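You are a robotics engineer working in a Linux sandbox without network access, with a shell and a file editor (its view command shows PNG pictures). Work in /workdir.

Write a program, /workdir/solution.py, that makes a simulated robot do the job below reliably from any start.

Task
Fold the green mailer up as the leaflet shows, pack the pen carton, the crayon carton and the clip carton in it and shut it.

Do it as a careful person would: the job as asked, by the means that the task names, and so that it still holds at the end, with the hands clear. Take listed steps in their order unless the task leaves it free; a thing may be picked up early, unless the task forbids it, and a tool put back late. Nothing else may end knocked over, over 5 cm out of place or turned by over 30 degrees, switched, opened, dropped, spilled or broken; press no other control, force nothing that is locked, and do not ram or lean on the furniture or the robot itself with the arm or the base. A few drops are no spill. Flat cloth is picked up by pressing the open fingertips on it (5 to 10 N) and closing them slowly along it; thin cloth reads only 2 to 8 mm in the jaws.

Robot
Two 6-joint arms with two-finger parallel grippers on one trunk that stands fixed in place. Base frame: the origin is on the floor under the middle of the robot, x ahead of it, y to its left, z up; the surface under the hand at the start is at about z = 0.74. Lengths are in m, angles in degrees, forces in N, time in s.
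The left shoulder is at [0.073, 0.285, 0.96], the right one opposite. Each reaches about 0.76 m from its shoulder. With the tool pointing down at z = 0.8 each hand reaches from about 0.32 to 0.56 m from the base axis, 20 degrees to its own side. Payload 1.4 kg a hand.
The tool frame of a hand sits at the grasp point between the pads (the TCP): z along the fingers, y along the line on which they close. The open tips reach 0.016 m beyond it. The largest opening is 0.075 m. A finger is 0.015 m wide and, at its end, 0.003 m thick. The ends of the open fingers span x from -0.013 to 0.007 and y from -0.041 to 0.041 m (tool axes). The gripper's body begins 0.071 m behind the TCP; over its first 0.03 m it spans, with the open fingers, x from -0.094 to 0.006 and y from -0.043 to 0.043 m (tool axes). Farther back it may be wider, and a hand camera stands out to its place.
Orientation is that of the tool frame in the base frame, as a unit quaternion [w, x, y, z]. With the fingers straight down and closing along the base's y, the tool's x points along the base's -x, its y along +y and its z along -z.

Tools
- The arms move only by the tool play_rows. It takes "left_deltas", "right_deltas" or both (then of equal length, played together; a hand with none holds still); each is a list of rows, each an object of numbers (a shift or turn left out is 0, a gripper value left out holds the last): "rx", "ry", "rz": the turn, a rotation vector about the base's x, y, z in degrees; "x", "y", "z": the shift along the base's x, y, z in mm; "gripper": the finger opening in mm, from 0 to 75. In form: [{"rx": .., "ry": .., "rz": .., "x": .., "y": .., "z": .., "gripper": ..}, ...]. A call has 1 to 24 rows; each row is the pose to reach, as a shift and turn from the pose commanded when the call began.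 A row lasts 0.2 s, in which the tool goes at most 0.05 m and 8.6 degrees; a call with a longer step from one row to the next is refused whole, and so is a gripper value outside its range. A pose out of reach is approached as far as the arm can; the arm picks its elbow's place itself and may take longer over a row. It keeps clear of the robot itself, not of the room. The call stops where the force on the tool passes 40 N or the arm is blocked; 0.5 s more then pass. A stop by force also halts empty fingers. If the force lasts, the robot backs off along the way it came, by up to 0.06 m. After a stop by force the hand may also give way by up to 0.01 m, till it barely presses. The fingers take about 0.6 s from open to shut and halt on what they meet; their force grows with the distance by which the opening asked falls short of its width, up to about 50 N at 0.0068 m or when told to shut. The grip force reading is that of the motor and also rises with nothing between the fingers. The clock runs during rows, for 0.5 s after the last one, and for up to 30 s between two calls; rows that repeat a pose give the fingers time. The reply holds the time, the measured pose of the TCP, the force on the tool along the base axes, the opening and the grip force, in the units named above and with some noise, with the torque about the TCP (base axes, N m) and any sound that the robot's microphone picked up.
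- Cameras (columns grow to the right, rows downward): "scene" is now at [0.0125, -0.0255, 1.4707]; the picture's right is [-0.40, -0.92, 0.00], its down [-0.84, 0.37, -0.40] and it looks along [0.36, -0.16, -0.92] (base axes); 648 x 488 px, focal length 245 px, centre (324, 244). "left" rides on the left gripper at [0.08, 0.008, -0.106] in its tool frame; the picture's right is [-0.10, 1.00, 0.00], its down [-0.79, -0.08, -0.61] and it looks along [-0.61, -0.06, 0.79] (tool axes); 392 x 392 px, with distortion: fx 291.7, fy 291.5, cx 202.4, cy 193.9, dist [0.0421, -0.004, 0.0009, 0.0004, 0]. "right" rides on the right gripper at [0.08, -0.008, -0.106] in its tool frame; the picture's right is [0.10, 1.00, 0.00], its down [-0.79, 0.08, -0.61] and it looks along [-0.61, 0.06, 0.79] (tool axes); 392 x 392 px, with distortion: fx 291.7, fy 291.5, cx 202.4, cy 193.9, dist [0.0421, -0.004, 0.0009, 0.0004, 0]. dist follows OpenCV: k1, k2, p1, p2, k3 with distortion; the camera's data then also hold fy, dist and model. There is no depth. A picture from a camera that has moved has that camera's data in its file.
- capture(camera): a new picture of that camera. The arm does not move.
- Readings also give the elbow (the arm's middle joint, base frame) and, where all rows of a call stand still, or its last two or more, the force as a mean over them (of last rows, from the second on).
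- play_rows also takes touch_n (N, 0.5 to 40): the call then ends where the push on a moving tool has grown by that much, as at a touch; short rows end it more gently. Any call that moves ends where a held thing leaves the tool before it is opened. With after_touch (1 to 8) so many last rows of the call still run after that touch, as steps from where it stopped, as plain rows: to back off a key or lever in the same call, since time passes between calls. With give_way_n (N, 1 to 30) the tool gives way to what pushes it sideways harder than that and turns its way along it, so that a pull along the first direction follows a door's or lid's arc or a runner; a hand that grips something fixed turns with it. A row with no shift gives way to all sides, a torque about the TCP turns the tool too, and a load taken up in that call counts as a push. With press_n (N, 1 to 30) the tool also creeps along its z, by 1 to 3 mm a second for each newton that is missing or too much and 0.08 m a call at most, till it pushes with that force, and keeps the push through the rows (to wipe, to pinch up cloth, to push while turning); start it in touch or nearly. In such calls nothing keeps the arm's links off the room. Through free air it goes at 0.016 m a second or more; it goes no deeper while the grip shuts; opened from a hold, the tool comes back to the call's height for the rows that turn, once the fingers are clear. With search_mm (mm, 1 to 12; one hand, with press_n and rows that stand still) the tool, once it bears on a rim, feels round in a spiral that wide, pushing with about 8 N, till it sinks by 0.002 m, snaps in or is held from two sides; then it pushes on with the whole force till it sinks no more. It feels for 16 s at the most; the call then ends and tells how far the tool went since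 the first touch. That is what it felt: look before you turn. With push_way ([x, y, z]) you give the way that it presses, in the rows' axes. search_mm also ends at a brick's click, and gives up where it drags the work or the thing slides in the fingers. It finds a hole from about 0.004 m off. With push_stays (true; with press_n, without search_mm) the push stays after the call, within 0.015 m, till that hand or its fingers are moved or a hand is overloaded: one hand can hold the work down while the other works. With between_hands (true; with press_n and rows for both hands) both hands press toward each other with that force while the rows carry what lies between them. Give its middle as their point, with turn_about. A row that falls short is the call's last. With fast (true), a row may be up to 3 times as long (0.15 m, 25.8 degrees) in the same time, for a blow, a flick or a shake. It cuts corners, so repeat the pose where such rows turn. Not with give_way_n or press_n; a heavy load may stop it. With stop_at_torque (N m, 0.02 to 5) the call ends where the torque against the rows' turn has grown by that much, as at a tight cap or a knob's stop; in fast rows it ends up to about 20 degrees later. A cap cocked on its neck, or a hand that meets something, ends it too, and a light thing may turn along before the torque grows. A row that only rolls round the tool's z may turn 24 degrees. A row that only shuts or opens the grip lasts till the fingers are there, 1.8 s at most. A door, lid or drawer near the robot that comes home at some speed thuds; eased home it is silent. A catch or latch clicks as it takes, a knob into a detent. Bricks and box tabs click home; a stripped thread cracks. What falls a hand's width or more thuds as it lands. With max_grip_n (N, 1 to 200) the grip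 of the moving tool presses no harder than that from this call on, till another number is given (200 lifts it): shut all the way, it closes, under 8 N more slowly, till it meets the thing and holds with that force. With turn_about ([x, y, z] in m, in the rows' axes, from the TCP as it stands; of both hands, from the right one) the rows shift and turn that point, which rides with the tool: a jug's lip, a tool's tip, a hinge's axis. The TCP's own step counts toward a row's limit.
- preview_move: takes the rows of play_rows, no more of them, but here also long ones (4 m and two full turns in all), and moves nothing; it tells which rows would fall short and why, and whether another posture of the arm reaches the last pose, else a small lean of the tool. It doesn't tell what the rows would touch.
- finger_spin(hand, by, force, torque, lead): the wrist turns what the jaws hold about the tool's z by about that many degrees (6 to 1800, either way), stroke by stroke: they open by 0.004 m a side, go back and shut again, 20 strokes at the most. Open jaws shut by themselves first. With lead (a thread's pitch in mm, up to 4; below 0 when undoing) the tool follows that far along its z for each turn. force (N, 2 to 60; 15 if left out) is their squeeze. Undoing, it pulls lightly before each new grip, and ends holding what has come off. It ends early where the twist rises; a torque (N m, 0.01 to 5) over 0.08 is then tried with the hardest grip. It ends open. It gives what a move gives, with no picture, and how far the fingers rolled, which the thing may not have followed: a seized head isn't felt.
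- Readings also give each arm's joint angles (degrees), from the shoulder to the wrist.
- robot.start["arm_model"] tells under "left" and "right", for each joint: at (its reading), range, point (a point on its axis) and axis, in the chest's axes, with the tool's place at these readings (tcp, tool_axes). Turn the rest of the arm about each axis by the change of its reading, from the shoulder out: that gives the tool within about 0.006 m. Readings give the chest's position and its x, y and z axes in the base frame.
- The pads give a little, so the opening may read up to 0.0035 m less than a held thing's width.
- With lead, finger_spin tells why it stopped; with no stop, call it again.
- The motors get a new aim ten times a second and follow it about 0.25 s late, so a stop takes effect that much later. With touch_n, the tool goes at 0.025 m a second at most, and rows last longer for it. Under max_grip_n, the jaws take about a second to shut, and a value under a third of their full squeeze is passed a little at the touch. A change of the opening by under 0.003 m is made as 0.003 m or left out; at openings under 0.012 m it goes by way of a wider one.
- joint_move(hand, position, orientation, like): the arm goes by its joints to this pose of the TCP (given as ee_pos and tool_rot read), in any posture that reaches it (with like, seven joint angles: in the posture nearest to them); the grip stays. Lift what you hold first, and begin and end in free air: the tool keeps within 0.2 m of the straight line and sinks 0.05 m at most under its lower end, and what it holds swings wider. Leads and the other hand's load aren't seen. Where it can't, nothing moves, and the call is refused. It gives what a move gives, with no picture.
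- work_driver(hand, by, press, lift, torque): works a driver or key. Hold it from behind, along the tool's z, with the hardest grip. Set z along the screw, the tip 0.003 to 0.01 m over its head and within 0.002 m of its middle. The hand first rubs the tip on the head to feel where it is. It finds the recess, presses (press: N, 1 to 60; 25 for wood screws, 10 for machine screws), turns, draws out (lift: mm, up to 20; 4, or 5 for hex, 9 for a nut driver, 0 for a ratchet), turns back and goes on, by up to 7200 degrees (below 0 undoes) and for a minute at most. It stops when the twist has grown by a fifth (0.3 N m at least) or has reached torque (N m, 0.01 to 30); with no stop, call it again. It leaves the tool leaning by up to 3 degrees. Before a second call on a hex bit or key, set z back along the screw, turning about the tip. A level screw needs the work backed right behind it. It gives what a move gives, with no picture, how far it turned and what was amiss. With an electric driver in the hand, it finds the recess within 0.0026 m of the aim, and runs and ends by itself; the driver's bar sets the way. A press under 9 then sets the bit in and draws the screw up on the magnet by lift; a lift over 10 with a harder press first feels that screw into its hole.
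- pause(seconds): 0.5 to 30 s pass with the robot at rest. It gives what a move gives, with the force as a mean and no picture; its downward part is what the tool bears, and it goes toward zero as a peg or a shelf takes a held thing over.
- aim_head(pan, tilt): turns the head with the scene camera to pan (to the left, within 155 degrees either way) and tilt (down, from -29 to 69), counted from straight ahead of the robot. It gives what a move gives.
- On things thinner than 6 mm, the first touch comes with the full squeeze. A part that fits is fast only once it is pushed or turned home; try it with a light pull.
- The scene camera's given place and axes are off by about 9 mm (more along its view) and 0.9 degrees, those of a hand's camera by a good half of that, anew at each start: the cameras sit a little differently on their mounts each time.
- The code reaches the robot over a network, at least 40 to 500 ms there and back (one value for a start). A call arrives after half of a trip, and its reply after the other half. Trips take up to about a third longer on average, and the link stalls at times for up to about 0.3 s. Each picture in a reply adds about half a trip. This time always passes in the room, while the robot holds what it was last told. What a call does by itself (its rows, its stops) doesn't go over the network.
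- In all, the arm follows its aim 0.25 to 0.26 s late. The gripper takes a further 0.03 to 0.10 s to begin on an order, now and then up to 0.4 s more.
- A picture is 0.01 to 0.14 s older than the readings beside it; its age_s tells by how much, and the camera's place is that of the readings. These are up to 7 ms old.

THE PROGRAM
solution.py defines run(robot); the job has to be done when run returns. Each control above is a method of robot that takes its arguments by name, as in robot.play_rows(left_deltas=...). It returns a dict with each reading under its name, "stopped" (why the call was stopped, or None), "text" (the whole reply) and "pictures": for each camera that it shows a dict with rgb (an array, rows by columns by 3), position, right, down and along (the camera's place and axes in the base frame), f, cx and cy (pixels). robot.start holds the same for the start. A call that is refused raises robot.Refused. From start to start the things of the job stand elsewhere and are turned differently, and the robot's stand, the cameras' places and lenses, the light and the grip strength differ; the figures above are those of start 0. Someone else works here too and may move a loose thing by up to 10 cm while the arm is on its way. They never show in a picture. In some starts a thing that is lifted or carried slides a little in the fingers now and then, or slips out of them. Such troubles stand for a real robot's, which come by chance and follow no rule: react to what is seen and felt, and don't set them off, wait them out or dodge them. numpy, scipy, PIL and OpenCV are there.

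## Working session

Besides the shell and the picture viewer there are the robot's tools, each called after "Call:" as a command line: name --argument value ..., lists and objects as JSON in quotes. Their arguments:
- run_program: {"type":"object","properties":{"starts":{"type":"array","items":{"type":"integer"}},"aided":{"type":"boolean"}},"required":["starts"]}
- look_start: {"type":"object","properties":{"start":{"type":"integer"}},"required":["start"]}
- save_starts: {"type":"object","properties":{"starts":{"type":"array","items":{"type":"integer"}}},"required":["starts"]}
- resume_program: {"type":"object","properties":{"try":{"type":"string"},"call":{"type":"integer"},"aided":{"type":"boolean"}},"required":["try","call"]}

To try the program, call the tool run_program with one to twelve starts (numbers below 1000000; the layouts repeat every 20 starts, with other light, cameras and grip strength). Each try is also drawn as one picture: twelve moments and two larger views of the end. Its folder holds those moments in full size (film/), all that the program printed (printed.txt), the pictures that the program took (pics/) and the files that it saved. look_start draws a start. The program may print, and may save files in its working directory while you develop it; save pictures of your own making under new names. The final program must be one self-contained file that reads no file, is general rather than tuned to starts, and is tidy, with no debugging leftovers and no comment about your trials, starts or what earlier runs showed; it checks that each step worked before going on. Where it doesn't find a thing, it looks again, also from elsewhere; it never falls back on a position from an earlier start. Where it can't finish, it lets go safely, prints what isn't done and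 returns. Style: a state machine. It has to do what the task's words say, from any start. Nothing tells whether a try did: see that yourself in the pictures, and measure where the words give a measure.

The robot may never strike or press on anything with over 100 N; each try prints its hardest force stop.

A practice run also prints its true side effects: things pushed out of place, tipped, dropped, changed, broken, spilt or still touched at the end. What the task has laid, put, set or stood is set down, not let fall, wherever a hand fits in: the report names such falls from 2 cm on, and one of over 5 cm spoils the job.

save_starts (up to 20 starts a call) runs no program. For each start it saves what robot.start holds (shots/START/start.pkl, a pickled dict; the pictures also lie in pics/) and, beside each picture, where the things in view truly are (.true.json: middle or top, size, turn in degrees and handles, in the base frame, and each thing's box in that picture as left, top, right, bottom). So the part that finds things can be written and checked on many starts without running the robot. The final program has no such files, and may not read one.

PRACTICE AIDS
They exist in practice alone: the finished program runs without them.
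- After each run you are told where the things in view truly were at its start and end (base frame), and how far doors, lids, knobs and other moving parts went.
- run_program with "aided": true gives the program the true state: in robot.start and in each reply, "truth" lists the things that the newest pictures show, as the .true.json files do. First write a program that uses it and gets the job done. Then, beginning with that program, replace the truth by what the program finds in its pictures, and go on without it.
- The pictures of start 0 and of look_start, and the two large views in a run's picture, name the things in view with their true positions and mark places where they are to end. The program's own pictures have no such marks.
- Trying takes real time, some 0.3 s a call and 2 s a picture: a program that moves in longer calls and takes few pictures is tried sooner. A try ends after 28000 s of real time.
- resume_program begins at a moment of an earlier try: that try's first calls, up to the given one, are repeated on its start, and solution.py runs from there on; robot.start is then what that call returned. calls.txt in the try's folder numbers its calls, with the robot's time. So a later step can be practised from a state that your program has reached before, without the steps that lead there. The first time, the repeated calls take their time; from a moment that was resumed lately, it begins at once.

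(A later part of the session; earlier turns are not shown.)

```bash
cd /workdir; cat src/a_geo.py src/b_model.py
```

```text
"""Fold the green mailer, pack the three cartons in it and shut it.

Lengths are in mm and angles in degrees, except joint angles (rad). Work is
planned in the mailer's frame: u from the front wall toward the lid, v to the
left, z up from the table.
"""
import re

import cv2
import numpy as np
from scipy.ndimage import map_coordinates
from scipy.optimize import least_squares
from scipy.spatial.transform import Rotation

TABLE_Z = 740.0
HANDS = ('left', 'right')
SIDE = {'left': 1, 'right': -1}
OTHER = {'left': 'right', 'right': 'left'}
AHEAD = {'front': -1, 'back': 1}
UP = np.array([0.0, 0.0, 1.0])


class Trouble(Exception):
    """A step cannot go on as planned."""


class Slipped(Trouble):
    """A move ended in this row because what lay between the fingers gave way."""

    def __init__(self, row):
        super().__init__('what was held has left the fingers')
        self.row = row


# ------------------------------------------------------------------ geometry

def vec(*values):
    return np.array(values, float)


def unit(v):
    return v / (np.linalg.norm(v, axis=-1, keepdims=True) + 1e-12)


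def spin(rotvec):
    """Rotation matrix of a rotation vector in rad."""
    return cv2.Rodrigues(np.array(rotvec, float))[0]


def turn(*rotvec):
    """Rotation matrix of a rotation vector in degrees."""
    return spin(np.radians(rotvec))


def rotvec(R):
    return Rotation.from_matrix(R).as_rotvec()


def aim(yaw=0.0, ahead=0.0, left=0.0):
    """Tool axes with the fingers down, yawed, then tipped toward +u and +v."""
    return turn(left, -ahead, 0) @ turn(0, 0, yaw) @ np.diag([-1.0, 1.0, -1.0])


def twist_about(axes, points):
    """Twists (shift, turn) of unit turns about these axes through these points."""
    return np.hstack([np.cross(points, axes), axes])


def twist_along(axes):
    return np.hstack([axes, np.zeros_like(axes)])


# ------------------------------------------------------------ arm kinematics

JOINT_AT = vec([0, 0, 0], [20, 0, 0], [20, 0, 264], [-40, 0, 509], [-40, 0, 583], [-40, 0, 618.3])
TCP_AT = vec(4, 0, 749.4)
JOINT_ZERO = np.radians([0, 0, 0, 0, 90, 0])
JOINT_MIN = np.radians([-148, -88, 2, -88, 2, -118])
JOINT_MAX = np.radians([173, 118, 175, 88, 178, 118])
JOINT_STIFFNESS = vec(80, 80, 80, 10, 10, 10) * 1000        # N mm / rad
JOINT_DRAG = np.radians([0.2, 0.62, 0.4, 0.27, 0.36, 0.25])  # lag due to friction
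TIP = vec(0, 0, 16)


def shoulder(hand):
    return vec(60, 300 * SIDE[hand], 960)


def forward(hand, q):
    """TCP, tool axes, and a point and the direction of each joint's axis."""
    s = -SIDE[hand]
    local = vec([0, 0, s], [0, 1, 0], [0, 1, 0], [0, 1, 0], [s, 0, 0], [0, 0, s])
    R, t = np.eye(3), shoulder(hand)
    points, axes = [], []
    for at, axis, angle in zip(JOINT_AT, local, q - JOINT_ZERO):
        points.append(R @ at + t)
        axes.append(R @ axis)
        R = R @ spin(axis * angle)
        t = points[-1] - R @ at
    return R @ TCP_AT + t, R, np.array(points), np.array(axes)


def inverse(hand, p, R, q, point=(0, 0, 0), shift=0.0, margin=0.0):
    """Joint angles near q that bring this point of the tool to p with the tool's axes R.

    Where a joint's range ends, the place comes first. Also gives the misses in mm
    and degrees. `shift` is what the true joint angles exceed the read ones by.
    """
    low, high = JOINT_MIN + margin, JOINT_MAX - margin
    q = np.clip(q, low, high)
    for lever in (200, 25):
        for _ in range(30):
            p_now, R_now, points, axes = forward(hand, q + shift)
            p_now = p_now + R_now @ point
            miss = np.r_[p - p_now, lever * rotvec(R @ R_now.T)]
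            J = np.vstack([np.cross(axes, p_now - points).T, lever * axes.T])
            pull = J.T @ miss
            J[:, ((q <= low) & (pull < 0)) | ((q >= high) & (pull > 0))] = 0
            step = np.linalg.solve(J.T @ J + 100 * np.eye(6), J.T @ miss)
            if np.abs(step).max() < 2e-5:
                break
            q = np.clip(q + step * min(1, 0.4 / np.abs(step).max()), low, high)
        if np.linalg.norm(miss) < 0.5:
            break
    return q, np.linalg.norm(miss[:3]), np.degrees(np.linalg.norm(miss[3:]) / lever)


def levers(hand, q, point):
    """How this point of the tool moves with each joint."""
    p, R, points, axes = forward(hand, q)
    return np.cross(axes, p + R @ point - points)


def compliance(hand, q, point):
    """How far this point of the tool gives per newton."""
    J = levers(hand, q, point)
    return J.T @ (J / JOINT_STIFFNESS[:, None])


def read_pose(reply, hand):
    w, x, y, z = reply[hand + '_tool_rot']
    return 1000 * vec(*reply[hand + '_ee_pos']), Rotation.from_quat([x, y, z, w]).as_matrix()


def read_joints(reply, hand):
    q = np.radians(np.delete(reply[hand + '_joint angles'], 2))
    return inverse(hand, *read_pose(reply, hand), q)[0]


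# ---------------------------------------------------------------- the mailer

BOARD = 3.0


def cut_pattern():
    """Panel name -> (parent, point on its hinge, hinge axis, outline when flat)."""
    notch = [(-129.3 + 10 * np.sin(a), 10 * np.cos(a)) for a in np.linspace(0, np.pi, 5)]
    corner = [(285, 87), (295, 84.3), (302.3, 77), (305, 67)]
    panels = {
        'base': (None, None, None, [(-56.5, -103.4), (56.5, -103.4), (56.5, 103.4), (-56.5, 103.4)]),
        'front wall': ('base', (-56.5, 0), (0, 1),
                       [(-56.5, -100), (-56.5, 100), (-129.3, 100)] + notch + [(-129.3, -100)]),
        'back wall': ('base', (56.5, 0), (0, -1), [(56.5, -100), (129.5, -100), (129.5, 100), (56.5, 100)]),
        'lid': ('back wall', (129.5, 0), (0, -1), [(129.5, -92), (239.3, -92), (239.3, 92), (129.5, 92)]),
        'tuck flap': ('lid', (239.3, 0), (0, -1),
                      [(239.3, -87)] + [(u, -v) for u, v in corner] + corner[::-1] + [(239.3, 87)]),
    }
    ear = [(59.5, 100), (126.7, 100), (126.7, 126.5), (111.3, 150.8), (62.5, 150.8), (59.5, 147)]
    flaps = {
        'front ear': ('front wall', 100, [(-u, v) for u, v in ear]),
        'back ear': ('back wall', 100, ear),
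        'outer wall': ('base', 103.4, [(-57.3, 103.4), (57.3, 103.4), (57.3, 176.4), (-57.3, 176.4)]),
        'wall top': ('{} outer wall', 176.4, [(-53, 176.4), (53, 176.4), (53, 183.1), (-53, 183.1)]),
        'inner wall': ('{} wall top', 183.1, [(-53, 183.1), (53, 183.1), (49.7, 252), (-49.7, 252)]),
        'lid wing': ('lid', 92, [(132, 92), (233, 92), (210, 154.5), (178.5, 154.5), (158, 138), (143, 120), (135, 104)]),
    }
    for side, s in SIDE.items():
        for name, (parent, hinge, outline) in flaps.items():
            panels[f'{side} {name}'] = (parent.format(side), (0, s * hinge), (s, 0),
                                        [(u, s * v) for u, v in outline])
    return panels


PANELS = cut_pattern()
NAMES = list(PANELS)
HINGES = NAMES[1:]


def fold_frames(angles):
    """Panel name -> (R, t) from flat coordinates to the mailer's frame."""
    frames = {'base': (np.eye(3), np.zeros(3))}
    for name in HINGES:
        parent, point, axis, _ = PANELS[name]
        R, c = turn(*vec(*axis, 0) * angles.get(name, 0)), vec(*point, BOARD / 2)
        Rp, tp = frames[parent]
        frames[name] = (Rp @ R, Rp @ (c - R @ c) + tp)
    return frames


def ride(panel, angles, point, axes):
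    """Where a pose fixed to a flat panel is at these hinge angles."""
    R, t = fold_frames(angles)[panel]
    return R @ vec(*point) + t, R @ axes


def panel_map():
    """Index of the panel at each half millimetre of the flat blank, or -1."""
    image = np.full((1400, 1400), -1, np.int16)
    for i, name in enumerate(NAMES):
        cv2.fillPoly(image, [np.int32((np.array(PANELS[name][3]) * 2 + 700) * 16)], i, shift=4)
    return image


PANEL_MAP = panel_map()


def panel_at(points):
    cell = np.clip(np.round(points[..., :2] * 2 + 700), 0, 1399).astype(int)
    return PANEL_MAP[cell[..., 1], cell[..., 0]]


def outline_samples():
    """Points along all panel edges: panel index, place, outward direction."""
    rows = []
    for i, name in enumerate(NAMES):
        corners = np.array(PANELS[name][3], float)
        for a, b in zip(corners, np.roll(corners, -1, 0)):
            length = np.linalg.norm(b - a)
            along = (b - a) / length
            out = vec(along[1], -along[0])
            if panel_at((a + b) / 2 + out) == i:
                out = -out
            for s in np.arange(4, length - 3, 4) if length > 11 else []:
                p = a + along * s
                if not (abs(p[1]) > 250 and 16 < abs(p[0]) < 44):      # the tabs
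                    rows.append([i, *p, BOARD / 2, *out, 0])
    rows = np.array(rows)
    return rows[:, 0].astype(int), rows[:, 1:4], rows[:, 4:7]


def carriers():
    """For each panel, which hinges move it."""
    table = np.zeros((len(NAMES), len(HINGES)))
    for i, name in enumerate(NAMES):
        while name != 'base':
            table[i, HINGES.index(name)] = 1
            name = PANELS[name][0]
    return table


EDGE_PANEL, EDGE_POINT, EDGE_OUT = outline_samples()
EDGE_CUT = panel_at(EDGE_POINT + 1.2 * EDGE_OUT) < 0
CARRIERS = carriers()


class Shape:
    """The mailer at one pose (x, y, yaw in rad) and set of hinge angles."""

    def __init__(self, pose, angles):
        self.origin, self.axes = vec(pose[0], pose[1], TABLE_Z), spin(UP * pose[2])
        frames = fold_frames(angles)
        self.R = np.array([self.axes @ frames[n][0] for n in NAMES])
        self.t = np.array([self.axes @ frames[n][1] + self.origin for n in NAMES])

    def edges(self):
        """Edge points, their outward directions and their panels' normals."""
        R = self.R[EDGE_PANEL]
        return (np.einsum('nij,nj->ni', R, EDGE_POINT) + self.t[EDGE_PANEL],
                np.einsum('nij,nj->ni', R, EDGE_OUT), R[:, :, 2])

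    def twists(self):
        """Twists of the three pose values and of the hinges (per degree)."""
        axes = np.array([R @ vec(*PANELS[n][2], 0) for n, R in zip(HINGES, self.R[1:])])
        points = np.array([R @ vec(*PANELS[n][1], BOARD / 2) + t
                           for n, R, t in zip(HINGES, self.R[1:], self.t[1:])])
        pose = np.vstack([twist_along(np.eye(3)[:2]), twist_about(UP[None], self.origin[None])])
        return pose, np.radians(twist_about(axes, points))

    def hit(self, eye, rays):
        """Index of the first panel that each ray meets (or -1), and how far along."""
        first, reach = np.full(len(rays), -1), np.full(len(rays), np.inf)
        for i, (R, t) in enumerate(zip(self.R, self.t)):
            o, d = R.T @ (eye - t), rays @ R
            for face in (0, BOARD):
                k = (face - o[2]) / np.where(np.abs(d[:, 2]) < 1e-9, 1e-9, d[:, 2])
                met = (k > 0) & (k < reach) & (panel_at(o + k[:, None] * d) == i)
                first[met], reach[met] = i, k[met]
        return first, reach
```

```bash
cd /workdir; cat src/c_sight.py
```

```text
# -------------------------------------------------------------------- seeing

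FINGER = vec([8, -1, 18], [8, 5, 18], [0, -1, 18], [8, -1, -62], [8, 30, -62], [-70, -1, -62], [-70, 20, -62])


class View:
    """One picture, with the pose of its camera as last estimated."""

    def __init__(self, name, picture, joints=None, opening=0):
        self.name, self.joints, self.opening = name, joints, opening
        self.rgb = cv2.GaussianBlur(np.asarray(picture['rgb'], np.float32), (0, 0), 0.6)
        self.focal = vec(picture['f'], picture.get('fy', picture['f']))
        self.centre = vec(picture['cx'], picture['cy'])
        self.k1, self.k2 = picture['dist'][:2] if 'dist' in picture else (0, 0)
        axes = np.c_[picture['right'], picture['down'], picture['along']]
        self.given = Rotation.from_matrix(axes).as_matrix(), 1000 * vec(*picture['position'])
        self.R, self.eye = self.given
        self.slack = np.zeros(6)
        r, g, b = self.rgb.transpose(2, 0, 1)
        self.light = (r + g + b) / 3
        self.green = (g - (2 * r + b) / 3) / (r + g + b + 20)

    def project(self, points):
        local = (points - self.eye) @ self.R
        xy = local[..., :2] / np.maximum(local[..., 2:], 1)
        r2 = np.minimum((xy ** 2).sum(-1, keepdims=True), 3)
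        return xy * (1 + self.k1 * r2 + self.k2 * r2 ** 2) * self.focal + self.centre

    def rays(self, pixels):
        bent = xy = (pixels - self.centre) / self.focal
        for _ in range(3):
            r2 = np.minimum((xy ** 2).sum(-1, keepdims=True), 3)
            xy = bent / (1 + self.k1 * r2 + self.k2 * r2 ** 2)
        return np.concatenate([xy, np.ones_like(xy[..., :1])], -1) @ self.R.T

    def meet(self, pixels, height):
        """Where the rays through these pixels come down to this height."""
        rays = self.rays(pixels)
        return self.eye + rays * ((height - self.eye[2]) / np.minimum(rays[..., 2:], -1e-3))

    def inside(self, pixels, margin=0):
        size = vec(*self.light.shape[::-1])
        return ((pixels > margin) & (pixels < size - 1 - margin)).all(-1)

    @staticmethod
    def sample(image, pixels):
        return map_coordinates(image, [pixels[..., 1], pixels[..., 0]], order=1, mode='nearest')


class Sight:
    """Joint estimate of the cameras' and arms' errors and of the mailer's state.

    The mailer's outline is matched to the pictures. That calibrates the robot
    while the blank lies flat, and afterwards tracks its pose and its creases.
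    """
    SCENE, POSE, FOLDS = slice(0, 6), slice(30, 33), slice(33, 33 + len(HINGES))
    JOINTS = {'left': slice(6, 12), 'right': slice(18, 24)}
    MOUNT = {'left': slice(12, 18), 'right': slice(24, 30)}
    SLACK = np.r_[[1.5] * 3, np.radians([0.4] * 3)]
    GREEN = 0.045

    def __init__(self, start):
        arm = np.r_[np.radians([1.2, 3, 3, 3.5, 2, 2.5]), [5] * 3, np.radians([0.5] * 3)]
        spread = np.r_[[8] * 3, np.radians([0.7] * 3), arm, arm, 1, 1, 0.01, [0.05] * len(HINGES)]
        self.x, self.cov = np.zeros(len(spread)), np.diag(spread ** 2)
        self.mount = {}
        for hand in HANDS:
            R_cam, eye = View(hand, start['pictures'][hand]).given
            p, R = read_pose(start, hand)
            self.mount[hand] = R.T @ R_cam, R.T @ (eye - p)

    @property
    def pose(self):
        return self.x[self.POSE]

    @property
    def angles(self):
        return dict(zip(HINGES, self.x[self.FOLDS]))

    def shape(self):
        return Shape(self.pose, self.angles)

    def offsets(self, hand):
        return self.x[self.JOINTS[hand]]

    def reset(self, index, value, spread):
        self.x[index] = value
        self.cov[index, :] = self.cov[:, index] = 0
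        self.cov[index, index] = spread ** 2

    def expect(self, angles, spread):
        for name, angle in angles.items():
            self.reset(self.FOLDS.start + HINGES.index(name), angle, spread)

    def loosen(self, pose):
        for i, spread in enumerate((15, 15, 0.1)):
            self.reset(self.POSE.start + i, pose[i], spread)

    def view(self, name, picture, joints, opening):
        """A View, with the joint angles that belong to a hand camera's given pose."""
        view = View(name, picture, dict(joints), opening)
        if name in HANDS:
            R = view.given[0] @ self.mount[name][0].T
            view.joints[name] = inverse(name, view.given[1] - R @ self.mount[name][1], R, joints[name])[0]
        self.place(view)
        view.mask = self.hidden(view)
        return view

    def place(self, view):
        """Set the view's camera pose; return its twists by state and by slack."""
        twists = np.zeros((len(self.x), 6))
        if view.name == 'scene':
            e = self.x[self.SCENE]
            view.R, view.eye = spin(e[3:]) @ view.given[0], view.given[1] + e[:3]
            twists[self.SCENE] = np.vstack([twist_along(np.eye(3)), twist_about(np.eye(3), view.eye)])
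            return twists, np.zeros((6, 6))
        hand, e = view.name, self.x[self.MOUNT[view.name]]
        p, R, points, axes = forward(hand, view.joints[hand] + self.offsets(hand))
        p, R = p + view.slack[:3], spin(view.slack[3:]) @ R
        view.R, view.eye = R @ spin(e[3:]) @ self.mount[hand][0], p + R @ (self.mount[hand][1] + e[:3])
        view.tool = p, R
        twists[self.JOINTS[hand]] = twist_about(axes, points)
        twists[self.MOUNT[hand]] = np.vstack([twist_along(R.T), twist_about(R.T, view.eye)])
        return twists, np.vstack([twist_along(np.eye(3)), twist_about(np.eye(3), p)])

    def hidden(self, view):
        """Mask of the pixels in which the arms may stand."""
        mask = np.zeros(view.light.shape, np.uint8)
        for hand in HANDS:
            p, R, joints, _ = forward(hand, view.joints[hand] + self.offsets(hand))
            if hand == view.name:
                for side in (-1, 1):
                    finger = (FINGER + (0, view.opening / 2, 0)) * (1, side, 1)
                    cv2.fillConvexPoly(mask, cv2.convexHull(np.int32(view.project(p + finger @ R.T))), 1)
                mask[int(view.project(p + R @ vec(6, 0, -60))[1]):] = 1
                continue
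            links = [(joints[1], joints[2], 55), (joints[2], joints[3], 50), (joints[3], joints[4], 45),
                     (joints[4], p + R @ vec(-44, 0, -85), 52), (p + R @ vec(-30, 0, -60), p, 22),
                     (p + R @ vec(0, 0, -100), p + R @ vec(80, 0, -106), 18)]
            for a, b, radius in links:
                for point in np.linspace(a, b, 14):
                    depth = (point - view.eye) @ view.R[:, 2]
                    if depth > 60:
                        at = np.clip(view.project(point), -2000, 2000).astype(int)
                        cv2.circle(mask, tuple(at.tolist()), int(view.focal[0] * radius / depth), 1, -1)
        return mask

    # -- matching the outline

    def match(self, view, shape, reach):
        """Look for the mailer's edges within `reach` mm of where the shape puts them.

        An edge shows as a step from green to the ground, or, where green lies
        behind it, as the light line of the cut board. Gives, per edge point in
        view: its panel, the miss in px (nan if none is found), and the miss's
        gradient by a twist of that point.
        """
        points, out, normal = shape.edges()
        pixels, sight_line = view.project(points), points - view.eye
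        depth = sight_line @ view.R[:, 2]
        tangent = unit(view.project(points + np.cross(normal, out)) - pixels)
        across = tangent @ vec([0, 1], [-1, 0])
        slope = np.stack([((view.project(points + e) - pixels) * across).sum(1) for e in np.eye(3)], 1)
        sign = np.sign((slope * out).sum(1))[:, None]
        across, slope = across * sign, slope * sign
        lean = (slope * normal).sum(1)
        rim = np.abs(lean) * BOARD / 2

        def covered(index, px):
            return shape.hit(view.eye, view.rays(pixels[index] + px[index, None] * across[index]))[0] >= 0
        keep = np.flatnonzero(view.inside(pixels, 5) & (depth > 60))
        keep = keep[view.mask[pixels[keep, 1].astype(int), pixels[keep, 0].astype(int)] == 0]
        keep = keep[covered(keep, -rim - 2)]
        near, far = covered(keep, rim + 1.5), covered(keep, rim + 4)
        cut = keep[near & far & EDGE_CUT[keep] & ((unit(sight_line) * out).sum(1)[keep] < -0.4) & (out[keep, 2] > 0.2)]
        cut = cut[shape.hit(view.eye, unit(sight_line[cut]))[1] > np.linalg.norm(sight_line[cut], axis=1) - 4]
        keep = np.r_[keep[~near & ~far], cut]
        if not len(keep):
            return np.zeros(0, int), np.zeros(0), np.zeros((0, 6))
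        is_cut, rim = np.isin(keep, cut)[:, None], rim[keep]
        limit = np.clip(reach * view.focal[0] / depth[keep], 2, 40)
        steps = np.arange(-np.ceil(limit.max()) - 1, limit.max() + 1.5, 0.5)
        line = pixels[keep, None] + steps[None, :, None] * across[keep, None]

        def along(image, shift):
            return view.sample(image, line + np.reshape(shift, (-1, 1, 1)) * across[keep, None])
        red = view.rgb[..., 0]
        step = (along(view.light, rim + 0.6) - along(view.light, rim - 0.6))
        ridge = ((along(red, -0.6 * rim) + along(red, 0.6 * rim)) / 2
                 - np.maximum(along(red, -rim - 1.6), along(red, rim + 1.6)))
        strength = np.where(is_cut, ridge, step)
        plausible = ((along(view.green, -rim - 2) > self.GREEN) & ((along(view.green, rim + 2) > self.GREEN) == is_cut)
                     & (np.abs(steps) <= limit[:, None]) & view.inside(line, 3))
        best = np.clip(np.argmax(strength * plausible, 1), 1, len(steps) - 2)
        rows = np.arange(len(keep))
        a, b, c = (strength[rows, best + k] for k in (-1, 0, 1))
        found = plausible[rows, best] & (b > 5) & (b >= a) & (b >= c)
        miss = steps[best] + 0.25 * (a - c) / np.minimum(a - 2 * b + c, -1e-6)
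        return EDGE_PANEL[keep], np.where(found, miss, np.nan), np.hstack([slope, np.cross(points, slope)])[keep]

    def fit(self, views, reaches=(20, 14, 10, 7, 5, 4, 3, 3)):
        """Update the estimate from these views; gives the share of outline that fits."""
        n, prior = len(self.x), self.x.copy()
        weight = np.zeros((n + 6 * len(views),) * 2)
        weight[:n, :n] = np.linalg.inv(self.cov)
        weight[n:, n:] = np.diag(np.tile(self.SLACK, len(views)) ** -2)
        for view in views:
            self.place(view)
            view.mask = self.hidden(view)
        for reach in reaches:
            shape = self.shape()
            pose_twists, fold_twists = shape.twists()
            H = weight.copy()
            g = weight @ np.r_[prior - self.x, -np.ravel([v.slack for v in views])]
            self.fitting, self.sought = np.zeros((2, len(NAMES)))
            for k, view in enumerate(views):
                twists, slack_twists = self.place(view)
                panel, miss, wrench = self.match(view, shape, reach)
                scale = np.maximum(np.linalg.norm(wrench[:, :3], axis=1) * reach / 4, 0.4)
                self.sought += np.bincount(panel, minlength=len(NAMES))
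                self.fitting += np.bincount(panel, np.abs(miss) < 2 * scale, len(NAMES))
                w = np.nan_to_num(1 / (1 + (miss / scale) ** 2) / (2 * scale) ** 2)
                J = np.zeros((len(miss), len(H)))
                J[:, :n] = -wrench @ twists.T
                J[:, n + 6 * k:n + 6 * k + 6] = -wrench @ slack_twists.T
                J[:, self.POSE] = wrench @ pose_twists.T
                J[:, self.FOLDS] = wrench @ fold_twists.T * CARRIERS[panel]
                H += J.T @ (J * w[:, None])
                g += J.T @ (w * np.nan_to_num(miss))
            step = np.linalg.solve(H, g)
            self.x += step[:n]
            for k, view in enumerate(views):
                view.slack += step[n + 6 * k:n + 6 * k + 6]
        self.cov = np.linalg.inv(H)[:n, :n]
        for view in views:
            self.place(view)
        return self.fitting.sum() / max(self.sought.sum(), 30)

    def best_fit(self, views, guesses, spread):
        """Fit from each guess of hinge angles, and keep the one that explains the views best."""
        before, results = (self.x, self.cov), []
        for guess in guesses:
            self.x, self.cov = before[0].copy(), before[1].copy()
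            for view in views:
                view.slack = np.zeros(6)
            self.expect(guess, spread)
            share = self.fit(views)
            results.append((1.6 * self.fitting.sum() - 0.6 * self.sought.sum(), share, self.x, self.cov))
        _, share, self.x, self.cov = max(results, key=lambda result: result[0])
        return share

    def track(self, views, guesses, spread):
        """Follow the mailer to where the views show it, the first being the scene's.

        If it is not where it was, search the table. If that fails too, the estimate stays.
        """
        self.loosen(self.pose.copy())
        before = self.x.copy(), self.cov.copy()
        share = self.best_fit(views, guesses, spread)
        if share < 0.55:
            near = share, self.x, self.cov
            self.x, self.cov = before[0].copy(), before[1].copy()
            self.expect(guesses[0], spread)
            unmoved = 0, self.x.copy(), self.cov.copy()
            self.place(views[0])
            self.loosen(self.search(views[0], self.pose[2] + np.radians(np.arange(-36, 37, 6)))[1])
            share = self.best_fit(views, guesses, spread)
            if share < max(0.5, near[0] + 0.1):
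                share, self.x, self.cov = near if near[0] > 0.35 else unmoved
        return share

    def search(self, view, yaws, cell=4.0):
        """Coarse pose of the mailer, by laying its outline over the table's green."""
        xs, ys = np.meshgrid(np.arange(-100, 1000, cell), np.arange(-700, 700, cell), indexing='ij')
        grid = np.stack([xs, ys, np.full_like(xs, TABLE_Z)], -1)
        pixels = view.project(grid)
        light, green = view.sample(view.light, pixels), view.sample(view.green, pixels) > self.GREEN
        seen = view.inside(pixels) & (view.sample(view.mask, pixels) == 0)
        bare = ~green & (light > 0.6 * np.percentile(light[seen], 85))
        evidence = np.float32(seen * (green * 1.0 - bare))
        rays, pad, best = grid.reshape(-1, 3) - view.eye, 60, (-np.inf, None)
        for yaw in yaws:
            cover = Shape((*self.pose[:2], yaw), self.angles).hit(view.eye, rays)[0] >= 0
            score = cv2.matchTemplate(np.pad(evidence, pad), np.float32(cover.reshape(xs.shape)), cv2.TM_CCORR)
            shift = (vec(*np.unravel_index(score.argmax(), score.shape)) - pad) * cell
            best = max(best, (score.max() / cover.sum(), vec(*self.pose[:2] + shift, yaw)), key=lambda b: b[0])
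        return best

    def fit_fingertips(self, hand, views, opening):
        """Correct a hand camera's mount by where its own fingertips show."""
        view = views[0]
        image = np.median([v.rgb[..., 1] for v in views], 0)
        self.place(view)
        tips = np.array([view.tool[0] + view.tool[1] @ vec(5, s * (opening / 2 + 1.5), 16) for s in (-1, 1)])
        seen = [find_fingertip(image, guess) for guess in view.project(tips)]
        if any(pixel is None for pixel in seen):
            return False
        prior, part = self.x.copy(), self.MOUNT[hand]
        for _ in range(3):
            twists = self.place(view)[0][part]
            J = np.zeros((4, len(self.x)))
            for i, tw in enumerate(twists):
                moved = tips - 1e-3 * (tw[:3] + np.cross(tw[3:], tips))
                J[:, part.start + i] = (view.project(moved) - view.project(tips)).ravel() / 1e-3
            miss = (seen - view.project(tips)).ravel() + J @ (self.x - prior)
            gain = self.cov @ J.T @ np.linalg.inv(J @ self.cov @ J.T + 0.6 ** 2 * np.eye(4))
            self.x = prior + gain @ miss
        self.cov -= gain @ J @ self.cov
        return True


def find_fingertip(image, guess, half=34):
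    """The upper end of the dark finger near a guessed pixel, or None."""
    x0, y0 = np.round(guess).astype(int) - half
    window = cv2.resize(np.float32(image[y0:y0 + 2 * half + 12, x0:x0 + 2 * half]), None, fx=4, fy=4)
    ground, finger = np.median(window[:half * 2]), np.percentile(window, 4)
    _, labels, stats, _ = cv2.connectedComponentsWithStats(np.uint8(window < (ground + finger) / 2))
    rooted = [i for i in np.unique(labels[-1]) if i and stats[i, cv2.CC_STAT_TOP] > 0]
    if not rooted or ground - finger < 15:
        return None
    rows, cols = np.nonzero(labels == max(rooted, key=lambda i: stats[i, cv2.CC_STAT_AREA]))
    top = rows < rows.min() + 8
    return vec(x0, y0) + (vec(cols[top].mean(), rows.min()) + 0.5) / 4 - 0.5




CARTONS = {'pen': (150, 45, 16), 'crayon': (95, 52, 16), 'clip': (62, 40, 18)}
CARTON_HUES = {'pen': (233, 14), 'crayon': (22, 9), 'clip': (0, 11)}


def carton_colour(view, name):
    """Mask of the pixels in this carton's colour, with the table's tint taken out."""
    pale = view.rgb.min(2)
    white = np.median(view.rgb[(pale >= np.percentile(pale, 70)) & (pale <= np.percentile(pale, 92))], 0) + 1
    hue, saturation, value = cv2.split(cv2.cvtColor(np.float32(view.rgb * white.mean() / white), cv2.COLOR_RGB2HSV))
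    middle, width = CARTON_HUES[name]
    return (np.abs((hue - middle + 180) % 360 - 180) < width) & (saturation > 0.4) & (value > 32)


class Carton:
    """A carton that lies on a face: its middle, the heading of its length, and its size as it lies."""

    def __init__(self, centre, heading, size):
        self.centre, self.heading, self.size = centre, heading, vec(*size)

    def corners(self):
        signs = np.array([(i, j, k) for i in (-1, 1) for j in (-1, 1) for k in (-1, 1)])
        return self.centre + (signs * self.size / 2) @ spin(UP * self.heading).T


def fit_carton(view, pixels, size, level):
    """Lay a box of this size over the hull of these pixels; gives the Carton and its misfit in mm."""
    height = TABLE_Z + level + size[2] / 2
    ground = view.meet(pixels, height)[:, :2]
    (x, y), (a, b), angle = cv2.minAreaRect(np.float32(ground))
    heading = np.radians(angle + 90 * (b > a))
    turns = np.arange(24) * np.pi / 12
    along = np.diff(view.project(vec([x, y, height], [x + np.cos(heading), y + np.sin(heading), height])), axis=0)[0]
    turns += np.arctan2(along[1], along[0])
    ways = np.c_[np.cos(turns), np.sin(turns)]
    ends = pixels[np.argmax(pixels @ ways.T, 0)]
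    open_to_view = view.inside(ends + 2 * ways, 1) & (view.sample(view.mask, ends + 2 * ways) == 0)
    if open_to_view.sum() < 15:
        return None, np.inf
    ways, extent = ways[open_to_view], (ends * ways).sum(1)[open_to_view]
    mm = np.linalg.norm(vec(x, y, height) - view.eye) / view.focal[0]

    def misses(p):
        outline = view.project(Carton(vec(p[0], p[1], height), p[2], size).corners())
        return np.r_[(outline @ ways.T).max(0) - extent - p[3], 2 * (p[3] - 0.8)]
    best = least_squares(misses, [x, y, heading, 0.8], loss='soft_l1', x_scale=[1, 1, 0.02, 0.3])
    return Carton(vec(*best.x[:2], height), best.x[2], size), mm * np.sqrt(np.mean(best.fun ** 2))


def find_carton(view, name, level=0):
    """The carton of this name, lying this high over the table, or None."""
    length, width, height = CARTONS[name]
    rows, cols = np.nonzero(carton_colour(view, name))
    pixels = np.c_[cols, rows].astype(float)
    ground = view.meet(pixels, TABLE_Z + level + height / 2)[:, :2]
    near = (np.abs(ground - (480, 0)) < (400, 750)).all(1)
    pixels, cells = pixels[near], np.int32((ground[near] - (80, -750)) / 4)
    plan = np.zeros((201, 376), np.uint8)
    plan[cells[:, 0], cells[:, 1]] = 1
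    labels = cv2.connectedComponents(cv2.dilate(plan, np.ones((9, 9))))[1][cells[:, 0], cells[:, 1]]
    best, least = None, 3.5
    for label in np.flatnonzero(np.bincount(labels) >= 25):
        for size, doubt in (((length, width, height), 0), ((length, height, width), 1)):
            carton, misfit = fit_carton(view, pixels[labels == label], size, level)
            if misfit + doubt < least:
                best, least = carton, misfit + doubt
    view.misfit = least  # DEV
    return best
```

```bash
cd /workdir; cat src/d_hands.py src/e_steps.py
```

```text
# -------------------------------------------------------------------- moving

class Goal:
    """Where a fingertip is to be (mailer frame), and the force it is to exert.

    finger: 0 for the point between the tips, +1 or -1 for the pad of the finger
    on that side of the tool's y.
    """

    def __init__(self, tip, axes, grip, finger=0, force=(0, 0, 0)):
        self.tip, self.axes, self.grip = vec(*tip), axes, grip
        self.finger, self.force = finger, vec(*force)

    def shifted(self, shift, grip=None, force=(0, 0, 0)):
        return Goal(self.tip + shift, self.axes, self.grip if grip is None else grip, self.finger, force)


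class Arm:
    """What one arm was last told: q without, and cmd with the give of its joints."""

    def __init__(self, hand, reply):
        self.hand, self.grip = hand, 1000 * reply[hand + '_gripper_width']
        self.restart(reply)

    def restart(self, reply):
        self.q = read_joints(reply, self.hand)
        self.cmd = read_pose(reply, self.hand)
        self.force, self.drag, self.pressing = np.zeros(3), np.zeros(6), None

    def order(self, q, push):
        """Joint command that reaches q against friction and the joint torques push."""
        self.drag = np.clip(self.drag + (q - self.q) / np.radians(0.25), -1, 1)
        self.q = q
        return np.clip(q + self.drag * JOINT_DRAG + push / JOINT_STIFFNESS, JOINT_MIN, JOINT_MAX)


class Hands:
    """Both arms, moved in the mailer's frame with the calibration applied."""
    ROW_S = 0.2
    MAX_GIVE = 27.0

    def __init__(self, robot, sight):
        self.robot, self.sight, self.reply = robot, sight, robot.start
        self.arms = {hand: Arm(hand, robot.start) for hand in HANDS}
        self.sounds, self.carrying = [], False

    def joints(self):
        return {hand: read_joints(self.reply, hand) for hand in HANDS}

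    def frame(self):
        return vec(*self.sight.pose[:2], TABLE_Z), spin(UP * self.sight.pose[2])

    def local(self, point):
        """Points of the base frame in the mailer's frame."""
        origin, axes = self.frame()
        return (point - origin) @ axes

    def tool(self, hand, planned=False):
        """The TCP and the tool's axes in the mailer's frame."""
        q = self.arms[hand].q if planned else read_joints(self.reply, hand)
        p, R = forward(hand, q + self.sight.offsets(hand))[:2]
        return self.local(p), self.frame()[1].T @ R

    def tip(self, hand, finger=0):
        p, R = self.tool(hand)
        return p + R @ (TIP + vec(0, finger * self.opening(hand) / 2, 0))

    def opening(self, hand):
        return 1000 * self.reply[hand + '_gripper_width']

    def solve(self, hand, tip, R, point, q, leeway=20):
        origin, axes = self.frame()
        q, miss, slant = inverse(hand, origin + axes @ tip, axes @ R, q, point, self.sight.offsets(hand), np.radians(2))
        if miss > 3 or slant > leeway:
            raise Trouble(f'the {hand} hand cannot reach {np.round(tip)}: {np.degrees(q).round()}')
        return q

    def posture(self, hand, goal, leeway=20):
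        point = TIP + vec(0, goal.finger * goal.grip / 2, 0)
        seed = np.radians([20, 35, 85, 60, 90, 0])
        return self.solve(hand, goal.tip, goal.axes, point, seed, leeway)

    def torques(self, hand, q, point, force):
        """Joint torques of a force at this point of the tool, limited by the arm's give."""
        force, sinking = self.frame()[1] @ force, compliance(hand, q, point)[2]
        excess = max(0, -sinking @ force - self.MAX_GIVE)
        return levers(hand, q, point) @ (force + UP * excess / sinking[2])

    @staticmethod
    def fractions(count, last):
        """Shares of a leg at which its rows lie; the last leg ends gently."""
        shares = list(np.arange(1, count + 1) / count)
        return shares[:-1] + [1 - 0.4 / count, 1 - 0.1 / count, 1] if last and count > 1 else shares

    def move(self, speed=120, rate=30, options=None, **paths):
        """Straight legs through the goals; both hands' legs run in step."""
        paths = {h: [g] if isinstance(g, Goal) else g for h, g in paths.items()}
        legs = len(next(iter(paths.values())))
        saved = {h: dict(vars(self.arms[h])) for h in paths}
        rows = {h: [] for h in paths}
        try:
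            for k in range(legs):
                starts, count = {}, 1
                for hand, goals in paths.items():
                    goal, arm = goals[k], self.arms[hand]
                    p, R = self.tool(hand, planned=True)
                    tip = p + R @ (TIP + vec(0, goal.finger * arm.grip / 2, 0))
                    swing = rotvec(goal.axes @ R.T)
                    starts[hand] = tip, R, swing, arm.grip, arm.force
                    count = max(count, np.linalg.norm(goal.tip - tip) / speed / self.ROW_S,
                                np.degrees(np.linalg.norm(swing)) / rate / self.ROW_S,
                                np.linalg.norm(goal.force - arm.force) / 6)
                for t in self.fractions(int(np.ceil(count - 0.05)), k == legs - 1):
                    for hand, goals in paths.items():
                        goal, arm = goals[k], self.arms[hand]
                        tip, R, swing, grip, force = starts[hand]
                        arm.grip, arm.force = grip + t * (goal.grip - grip), force + t * (goal.force - force)
                        point = TIP + vec(0, goal.finger * arm.grip / 2, 0)
                        q = self.solve(hand, tip + t * (goal.tip - tip), spin(swing * t) @ R, point, arm.q)
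                        rows[hand].append((arm.order(q, self.torques(hand, q, point, arm.force)), arm.grip))
        except Trouble:
            for hand in paths:
                vars(self.arms[hand]).update(saved[hand])
            raise
        self.play(rows, options)

    def press(self, hand, force, grips=()):
        """From a light touch, build up this force at the fingertips and keep it, then go through the grips."""
        arm, force = self.arms[hand], self.frame()[1] @ force
        give = compliance(hand, arm.q, TIP) @ force
        way = arm.pressing = unit(give)
        calls = [[{'gripper': float(grip)} for grip in grips]] if len(grips) else \
            [[{}] * 16] * (1 + int(np.linalg.norm(give) > 105))
        for rows in calls:
            self.send(press_n=float(way @ force), push_way=way.tolist(), push_stays=True, **{hand + '_deltas': rows})
        arm.grip = grips[-1] if len(grips) else arm.grip

    def ease(self, hand):
        """Take the press back, the way it was built up, till the fingertips come free."""
        arm, level = self.arms[hand], self.tip(hand)[2]
        for _ in range(14):
            step = np.clip(3 * (self.reply[hand + '_ft_force'][2] - 3), 10, 45)
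            self.reply = self.robot.play_rows(**{hand + '_deltas': [dict(zip('xyz', (-step * arm.pressing).tolist()))]})
            if self.tip(hand)[2] > level + 7:
                break
        arm.restart(self.reply)

    def resync(self, hand):
        """In free air, bring the robot's command and our record of it together again."""
        reply = self.reply
        self.reply = self.robot.joint_move(hand=hand, position=reply[hand + '_ee_pos'],
                                           orientation=reply[hand + '_tool_rot'], like=reply[hand + '_joint angles'])
        self.arms[hand].restart(reply)

    def swing(self, **paths):
        """Through free air to the goals, by the shortest way of the joints."""
        paths = {h: [g] if isinstance(g, Goal) else g for h, g in paths.items()}
        targets = {h: [self.posture(h, goal) for goal in goals] for h, goals in paths.items()}
        legs = len(next(iter(paths.values())))
        rows = {h: [] for h in paths}
        for k in range(legs):
            starts, count = {h: self.arms[h].q for h in paths}, 1
            for hand in paths:
                poses = [forward(hand, q)[:2] for q in np.linspace(starts[hand], targets[hand][k], 7)]
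                count = max(count, *(6 * self.step_size(a, b) / 0.85 for a, b in zip(poses, poses[1:])))
            for t in self.fractions(int(np.ceil(count)), k == legs - 1):
                for hand in paths:
                    arm = self.arms[hand]
                    arm.grip, arm.force = paths[hand][k].grip, np.zeros(3)
                    q = starts[hand] + t * (targets[hand][k] - starts[hand])
                    rows[hand].append((arm.order(q, 0), arm.grip))
        self.play(rows)

    @staticmethod
    def step_size(a, b):
        """A step between two poses as a share of the longest row allowed."""
        return max(np.linalg.norm(b[0] - a[0]) / 47, np.degrees(np.linalg.norm(rotvec(b[1] @ a[1].T))) / 8.2)

    def play(self, rows, options=None):
        """Play rows of (joint command, opening).

        Card that gives way between the fingers stops the call and slackens both
        arms; unless a load is carried, the rest of the rows is then played on.
        """
        poses = {h: [(*forward(h, q)[:2], grip) for q, grip in row] for h, row in rows.items()}
        for _ in range(4):
            wanted = {h: dict(vars(arm)) for h, arm in self.arms.items()}
            poses, done = self.subdivide(poses), 0
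            total = len(next(iter(poses.values())))
            try:
                for chunk in np.array_split(np.arange(total), int(np.ceil(total / 24))):
                    self.send(**{h + '_deltas': self.deltas(h, [poses[h][i] for i in chunk]) for h in poses},
                              **(options or {}))
                    done += len(chunk)
                return
            except Slipped as stop:
                if self.carrying:
                    raise
                done = min(done + stop.row - 1, total - 1)
                poses = {h: row[done:] for h, row in poses.items()}
                for hand, arm in self.arms.items():
                    if wanted[hand]['pressing'] is None:
                        poses.setdefault(hand, [(*wanted[hand]['cmd'], arm.grip)] * (total - done))
                        vars(arm).update(wanted[hand], cmd=arm.cmd)
        raise Trouble('the card keeps slipping in the fingers')

    def subdivide(self, poses):
        """The same path, in steps that one row may take."""
        steps, last = {h: [] for h in poses}, {h: self.arms[h].cmd for h in poses}
        for row in zip(*poses.values()):
            ends = dict(zip(poses, row))
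            parts = max(1, int(np.ceil(max(self.step_size(last[h], ends[h]) for h in poses))))
            for h, (p_end, R_end, grip) in ends.items():
                p, R = last[h][:2]
                steps[h] += [(p + t * (p_end - p), spin(rotvec(R_end @ R.T) * t) @ R, grip)
                             for t in np.arange(1, parts + 1) / parts]
            last = ends
        return steps

    def deltas(self, hand, poses):
        """Rows for these poses, counted from the pose last commanded."""
        (p0, R0), self.arms[hand].cmd = self.arms[hand].cmd, poses[-1][:2]
        return [dict(zip(('x', 'y', 'z', 'rx', 'ry', 'rz', 'gripper'),
                         np.r_[p - p0, np.degrees(rotvec(R @ R0.T)), np.clip(grip, 0, 75)].tolist()))
                for p, R, grip in poses]

    def send(self, **call):
        self.reply = self.robot.play_rows(**call)
        self.sounds += [str(v) for k, v in self.reply.items() if 'sound' in k or 'heard' in k]
        short = [value for key, value in self.reply.items() if 'out of reach' in key]
        if self.reply['stopped'] or short:
            for arm in self.arms.values():
                arm.restart(self.reply)
            why = self.reply['stopped'] or short[0]
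            if 'left the tool' in why:
                rows = re.findall(r'stopped in row (\d+)', ' '.join(self.reply))
                raise Slipped(int(rows[0]) if rows else 1)
            raise Trouble(f'a move was broken off: {why}')


# ------------------------------------------------------------------- the job

CORNER_TILT = {'front': (90, 0, 52), 'back': (-84, 0, 55)}
PACKING_YAW = {'left': -90, 'right': 90}


def mirrored(hand, u, out, z):
    """A point `out` mm from the middle line toward this hand's side."""
    return vec(u, SIDE[hand] * out, z)


def lean(hand, yaw, ahead, inward):
    """Tool axes as given for the right hand, mirrored for the left one."""
    return aim(-SIDE[hand] * yaw, ahead, -SIDE[hand] * inward)


def pointing(way, camera_side):
    """Tool axes with the fingers along `way` and the camera toward `camera_side`."""
    z = unit(vec(*way))
    x = unit(vec(*camera_side) - z * (z @ camera_side))
    return np.c_[x, np.cross(z, x), z]


def blend(x, *knots):
    """Linear interpolation between knots (x, value, ...)."""
    knots = np.array(knots, float)
    return vec(*(np.interp(x, knots[:, 0], column) for column in knots.T[1:]))


def on_wall(hinge, angle, radius, v):
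    """A point on a wall that turns about the line u = hinge, and the way it moves there.

    The angle counts from the +u direction upward.
    """
    a = np.radians(angle)
    return vec(hinge + radius * np.cos(a), v, BOARD / 2 + radius * np.sin(a)), vec(-np.sin(a), 0, np.cos(a))


class Job:
    def __init__(self, robot):
        self.robot = robot
        self.sight = Sight(robot.start)
        self.hands = Hands(robot, self.sight)
        self.home, self.locked, self.packed = None, {}, []

    def picture(self, camera):
        picture = self.robot.capture(camera=camera)['pictures'][camera]
        return self.sight.view(camera, picture, self.hands.joints(), self.hands.opening(camera) if camera in HANDS else 0)

    def angle(self, hinge):
        return self.sight.angles[hinge]

    def look(self, *guesses, hands=(), spread=8):
        """Find the mailer's pose and creases anew, from the best of these guesses of what has changed."""
        angles = self.sight.angles
        self.sight.expect({name: 0 for name in HINGES if abs(angles[name]) < 4}, 1.5)
        self.sight.expect({name: angles[name] for name in HINGES if abs(angles[name]) >= 4}, 3)
        self.sight.expect(self.locked, 0.7)
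        return self.sight.track([self.picture(camera) for camera in ('scene', *hands)], guesses or [{}], spread)

    def inspect(self, *guesses):
        """Look with the hands clear and with all cameras, if need be from elsewhere too."""
        for goal in (self.aside, self.stood_back):
            self.hands.swing(**{hand: goal(hand) for hand in HANDS})
            if self.look(*guesses, hands=HANDS) > 0.5:
                return
        raise Trouble('the mailer cannot be made out')

    def require(self, hinge, least):
        if self.angle(hinge) < least:
            raise Trouble(f'the {hinge} stands at only {self.angle(hinge):.0f} degrees')

    @staticmethod
    def aside(hand):
        return Goal(mirrored(hand, -40, 260, 170), lean(hand, 70, 0, 30), 75)

    def over_table(self, hand, x, out, z, *tilt):
        """A goal that is given in the base frame, with z over the table."""
        return Goal(self.hands.local(mirrored(hand, x, out, TABLE_Z + z)), self.hands.frame()[1].T @ lean(hand, *tilt), 75)

    def stood_back(self, hand):
        return self.over_table(hand, 270, 430, 200, 70, 0, 10)

    def survey(self):
        self.sight.loosen((330, 0, 0))
        for tilt, x in ((62, 270), (52, 220)):
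            self.robot.aim_head(pan=0, tilt=tilt)
            self.hands.swing(**{hand: self.over_table(hand, x, 400, 200, 70, 0, 15) for hand in HANDS})
            view = self.picture('scene')
            self.sight.loosen(self.sight.search(view, np.radians(np.arange(-40, 41, 4)))[1])
            if self.sight.fit([view]) > 0.5:
                self.home = self.sight.pose.copy()
                return
        raise Trouble('the mailer is not to be seen')

    def calibrate(self):
        """Picture the flat blank from many postures, to learn how the arms and cameras are off."""
        stations = [((-20, 190, 150), (0, 0, 15)), ((130, 130, 70), (0, 25, 10)), ((10, 230, 60), (0, 0, 10)),
                    ((0, 130, 120), (0, 10, 50)), ((30, 150, 90), (-70, 0, 45)), ((-60, 130, 60), (90, 10, 10)),
                    ((0, 150, 70), (80, 10, 30))]
        shots = []
        for place, tilt in stations:
            goals = {hand: Goal(mirrored(hand, *place), lean(hand, *tilt), 75) for hand in HANDS}
            goals = {hand: self.clear_of_trunk(hand, goal) for hand, goal in goals.items()}
            self.hands.swing(**goals)
            shots.append([self.picture(hand) for hand in HANDS])
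        for k, hand in enumerate(HANDS):
            self.sight.fit_fingertips(hand, [views[k] for views in shots], self.hands.opening(hand))
        shares = [self.sight.fit(shots[0], (30, 25, 20, 14, 10, 7, 5, 4, 3))] + [self.sight.fit(views) for views in shots[1:]]
        print('shares', np.round(shares, 2) * 100, np.degrees([self.sight.offsets(h) for h in HANDS]).ravel())  # DEV
        if np.mean(shares) < 0.6:
            raise Trouble('the pictures of the blank do not agree')

    def clear_of_trunk(self, hand, goal):
        """The goal, taken at the work place if the blank lies far from it."""
        x, y, yaw = self.sight.pose
        return Goal(self.hands.local(vec(np.clip(x, 320, 390), np.clip(y, -70, 60), TABLE_Z) + goal.tip),
                    spin(-UP * yaw) @ goal.axes, goal.grip)

    def hold(self, hand, u, out, tilt, force=20, brace=(0, 0), guess=None):
        """Press the mailer down with shut fingers, and see where that has left it."""
        down = Goal(mirrored(hand, u, out, BOARD), lean(hand, *tilt), 0)
        self.hands.swing(**{hand: down.shifted(120 * UP)})
        self.hands.move(**{hand: down.shifted(8 * UP)})
        self.hands.move(**{hand: [down, down.shifted(0, force=-8 * UP)]}, speed=25)
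        self.hands.press(hand, vec(*brace, -force))
        self.look(guess or {})
        if np.linalg.norm(self.hands.tip(hand) - down.tip) > 32:
            raise Trouble('the mailer is not where the hand holds it')

    def unhold(self, hand, *way):
        """Let go of the mailer, leaving straight up or by way of these points."""
        self.hands.ease(hand)
        if way:
            axes = self.hands.tool(hand)[1]
            self.hands.move(**{hand: [Goal(point, axes, 0) for point in way]})
        else:
            self.lift(hand, height=120)
        self.hands.resync(hand)

    def lift(self, *hands, height=110):
        paths = {}
        for hand in hands:
            p, R = self.hands.tool(hand, planned=True)
            tip, grip = p + R @ TIP, self.hands.arms[hand].grip
            paths[hand] = [Goal(tip, R, grip), Goal(tip + 8 * UP, R, grip), Goal((*tip[:2], height), R, grip)]
        self.hands.move(**paths)

    def drag(self, pose, press=4.0, friction=0.45):
        origin, axes = self.hands.frame()
        shift, yaw = axes.T @ (vec(*pose[:2], TABLE_Z) - origin), pose[2] - self.sight.pose[2]
        spots = {hand: mirrored(hand, np.clip(300 - origin[0], -10, 45), 95, BOARD) for hand in HANDS}
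        tilt = {hand: lean(hand, 80, 5, 15) for hand in HANDS}
        self.hands.swing(**{h: Goal(spots[h] + 100 * UP, tilt[h], 0) for h in HANDS})
        self.hands.move(**{h: Goal(spots[h] + 8 * UP, tilt[h], 0) for h in HANDS})
        self.hands.move(**{h: [Goal(spots[h], tilt[h], 0), Goal(spots[h], tilt[h], 0, force=-press * UP)]
                           for h in HANDS}, speed=25)
        ends = {h: spin(UP * yaw) @ (self.hands.tip(h) * (1, 1, 0) + BOARD * UP) + shift for h in HANDS}
        for _ in range(3):
            misses = {h: (ends[h] - self.hands.tip(h)) * (1, 1, 0) for h in HANDS}
            if max(np.linalg.norm(miss) for miss in misses.values()) < 8:
                break
            self.hands.move(**{h: Goal(ends[h], spin(UP * yaw) @ tilt[h], 0,
                                       force=press * (friction * miss / max(np.linalg.norm(miss), 8) - UP))
                               for h, miss in misses.items()}, speed=80)
            friction += 0.1
        self.lift(*HANDS)
        self.sight.loosen(pose)

    def work_place(self, x, aside=0):
        """A pose for the mailer at this distance, square to the robot and clear of what lies to its right."""
        return vec(x, max(self.home[1], -35) + aside, 0)

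    def centre(self, x):
        """Bring the blank to this distance, square and between the arms, but no farther back than it is borne."""
        target = self.work_place(max(x, self.home[0] - 30))
        for _ in range(4):
            if (np.abs(self.sight.pose - target) < (12, 20, 0.08)).all():
                return
            self.drag(target)
            self.inspect()
        raise Trouble('the blank will not slide')

    def carry(self, hand, grasp, pose):
        """Slide the mailer to this pose with the hand that has it in this grasp."""
        self.sight.loosen(pose)
        self.hands.move(**{hand: grasp}, speed=60, rate=15)

    def sweep(self, hand, goal_at, start, end, step=18, most=6.0):
        """Push a flap from angle to angle, following it and pushing harder where it stalls.

        goal_at(angle, extra) is the finger's goal with `extra` newtons more than usual.
        """
        angles = np.arange(start - 30, end + 20, 1.0)
        tips = np.array([goal_at(a, 0).tip for a in angles])
        angle, extra = start, 0.0
        for _ in range(int((end - start) / step) + 7):
            aimed = min(angle + step, end + 2)
            goal = goal_at(aimed, extra)
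            self.hands.move(**{hand: goal}, speed=80)
            angle = angles[np.linalg.norm(tips - self.hands.tip(hand, goal.finger), axis=1).argmin()]
            self.note(f'  a{angle:.0f}/{aimed:.0f}+{extra:.1f}', hand, goal.finger, ('scene',))
            if angle > end - 3:
                break
            extra = np.clip(extra + 0.15 * (aimed - angle - 2), -2, most)
        return angle

    def peel(self, hand, edge, inward, length, axes, grip, top=45, push=6.5, lift=2.5):
        """Lift a flat flap by the friction of a finger that is pushed against its edge."""
        edge, d = vec(*edge, 0), vec(*inward, 0)
        finger = -int(np.sign(axes[:, 1] @ d))

        def go(*steps, **how):
            self.hands.move(**{hand: [Goal(tip, axes, grip, finger, force) for tip, force in steps]}, **how)
            return self.hands.tip(hand, finger)
        free, start = np.zeros(3), edge - 7 * d
        go((start - 3 * d + 40 * UP, free), (start + 8 * UP, free))
        edge[2] = go((start, free), (start, -2 * UP), speed=25)[2]
        self.note('landed', hand, finger)
        go(*[(edge + 2 * d, 0.4 * push * d - 2 * UP)] * 2)
        self.note('slid', hand, finger)
        edge = go(*[(edge + 2 * d, push * d - 2.5 * UP)] * 2)
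        self.note('engaged', hand, finger)
        path = []
        for t in np.radians(np.arange(7.5, top + 1, 7.5)):
            out, up = -d * np.cos(t) + UP * np.sin(t), d * np.sin(t) + UP * np.cos(t)
            path.append((edge + length * d + length * out, -push * out + lift * up))
        tip = go(*path)
        self.note('peeled', hand, finger)
        return tip, finger
```

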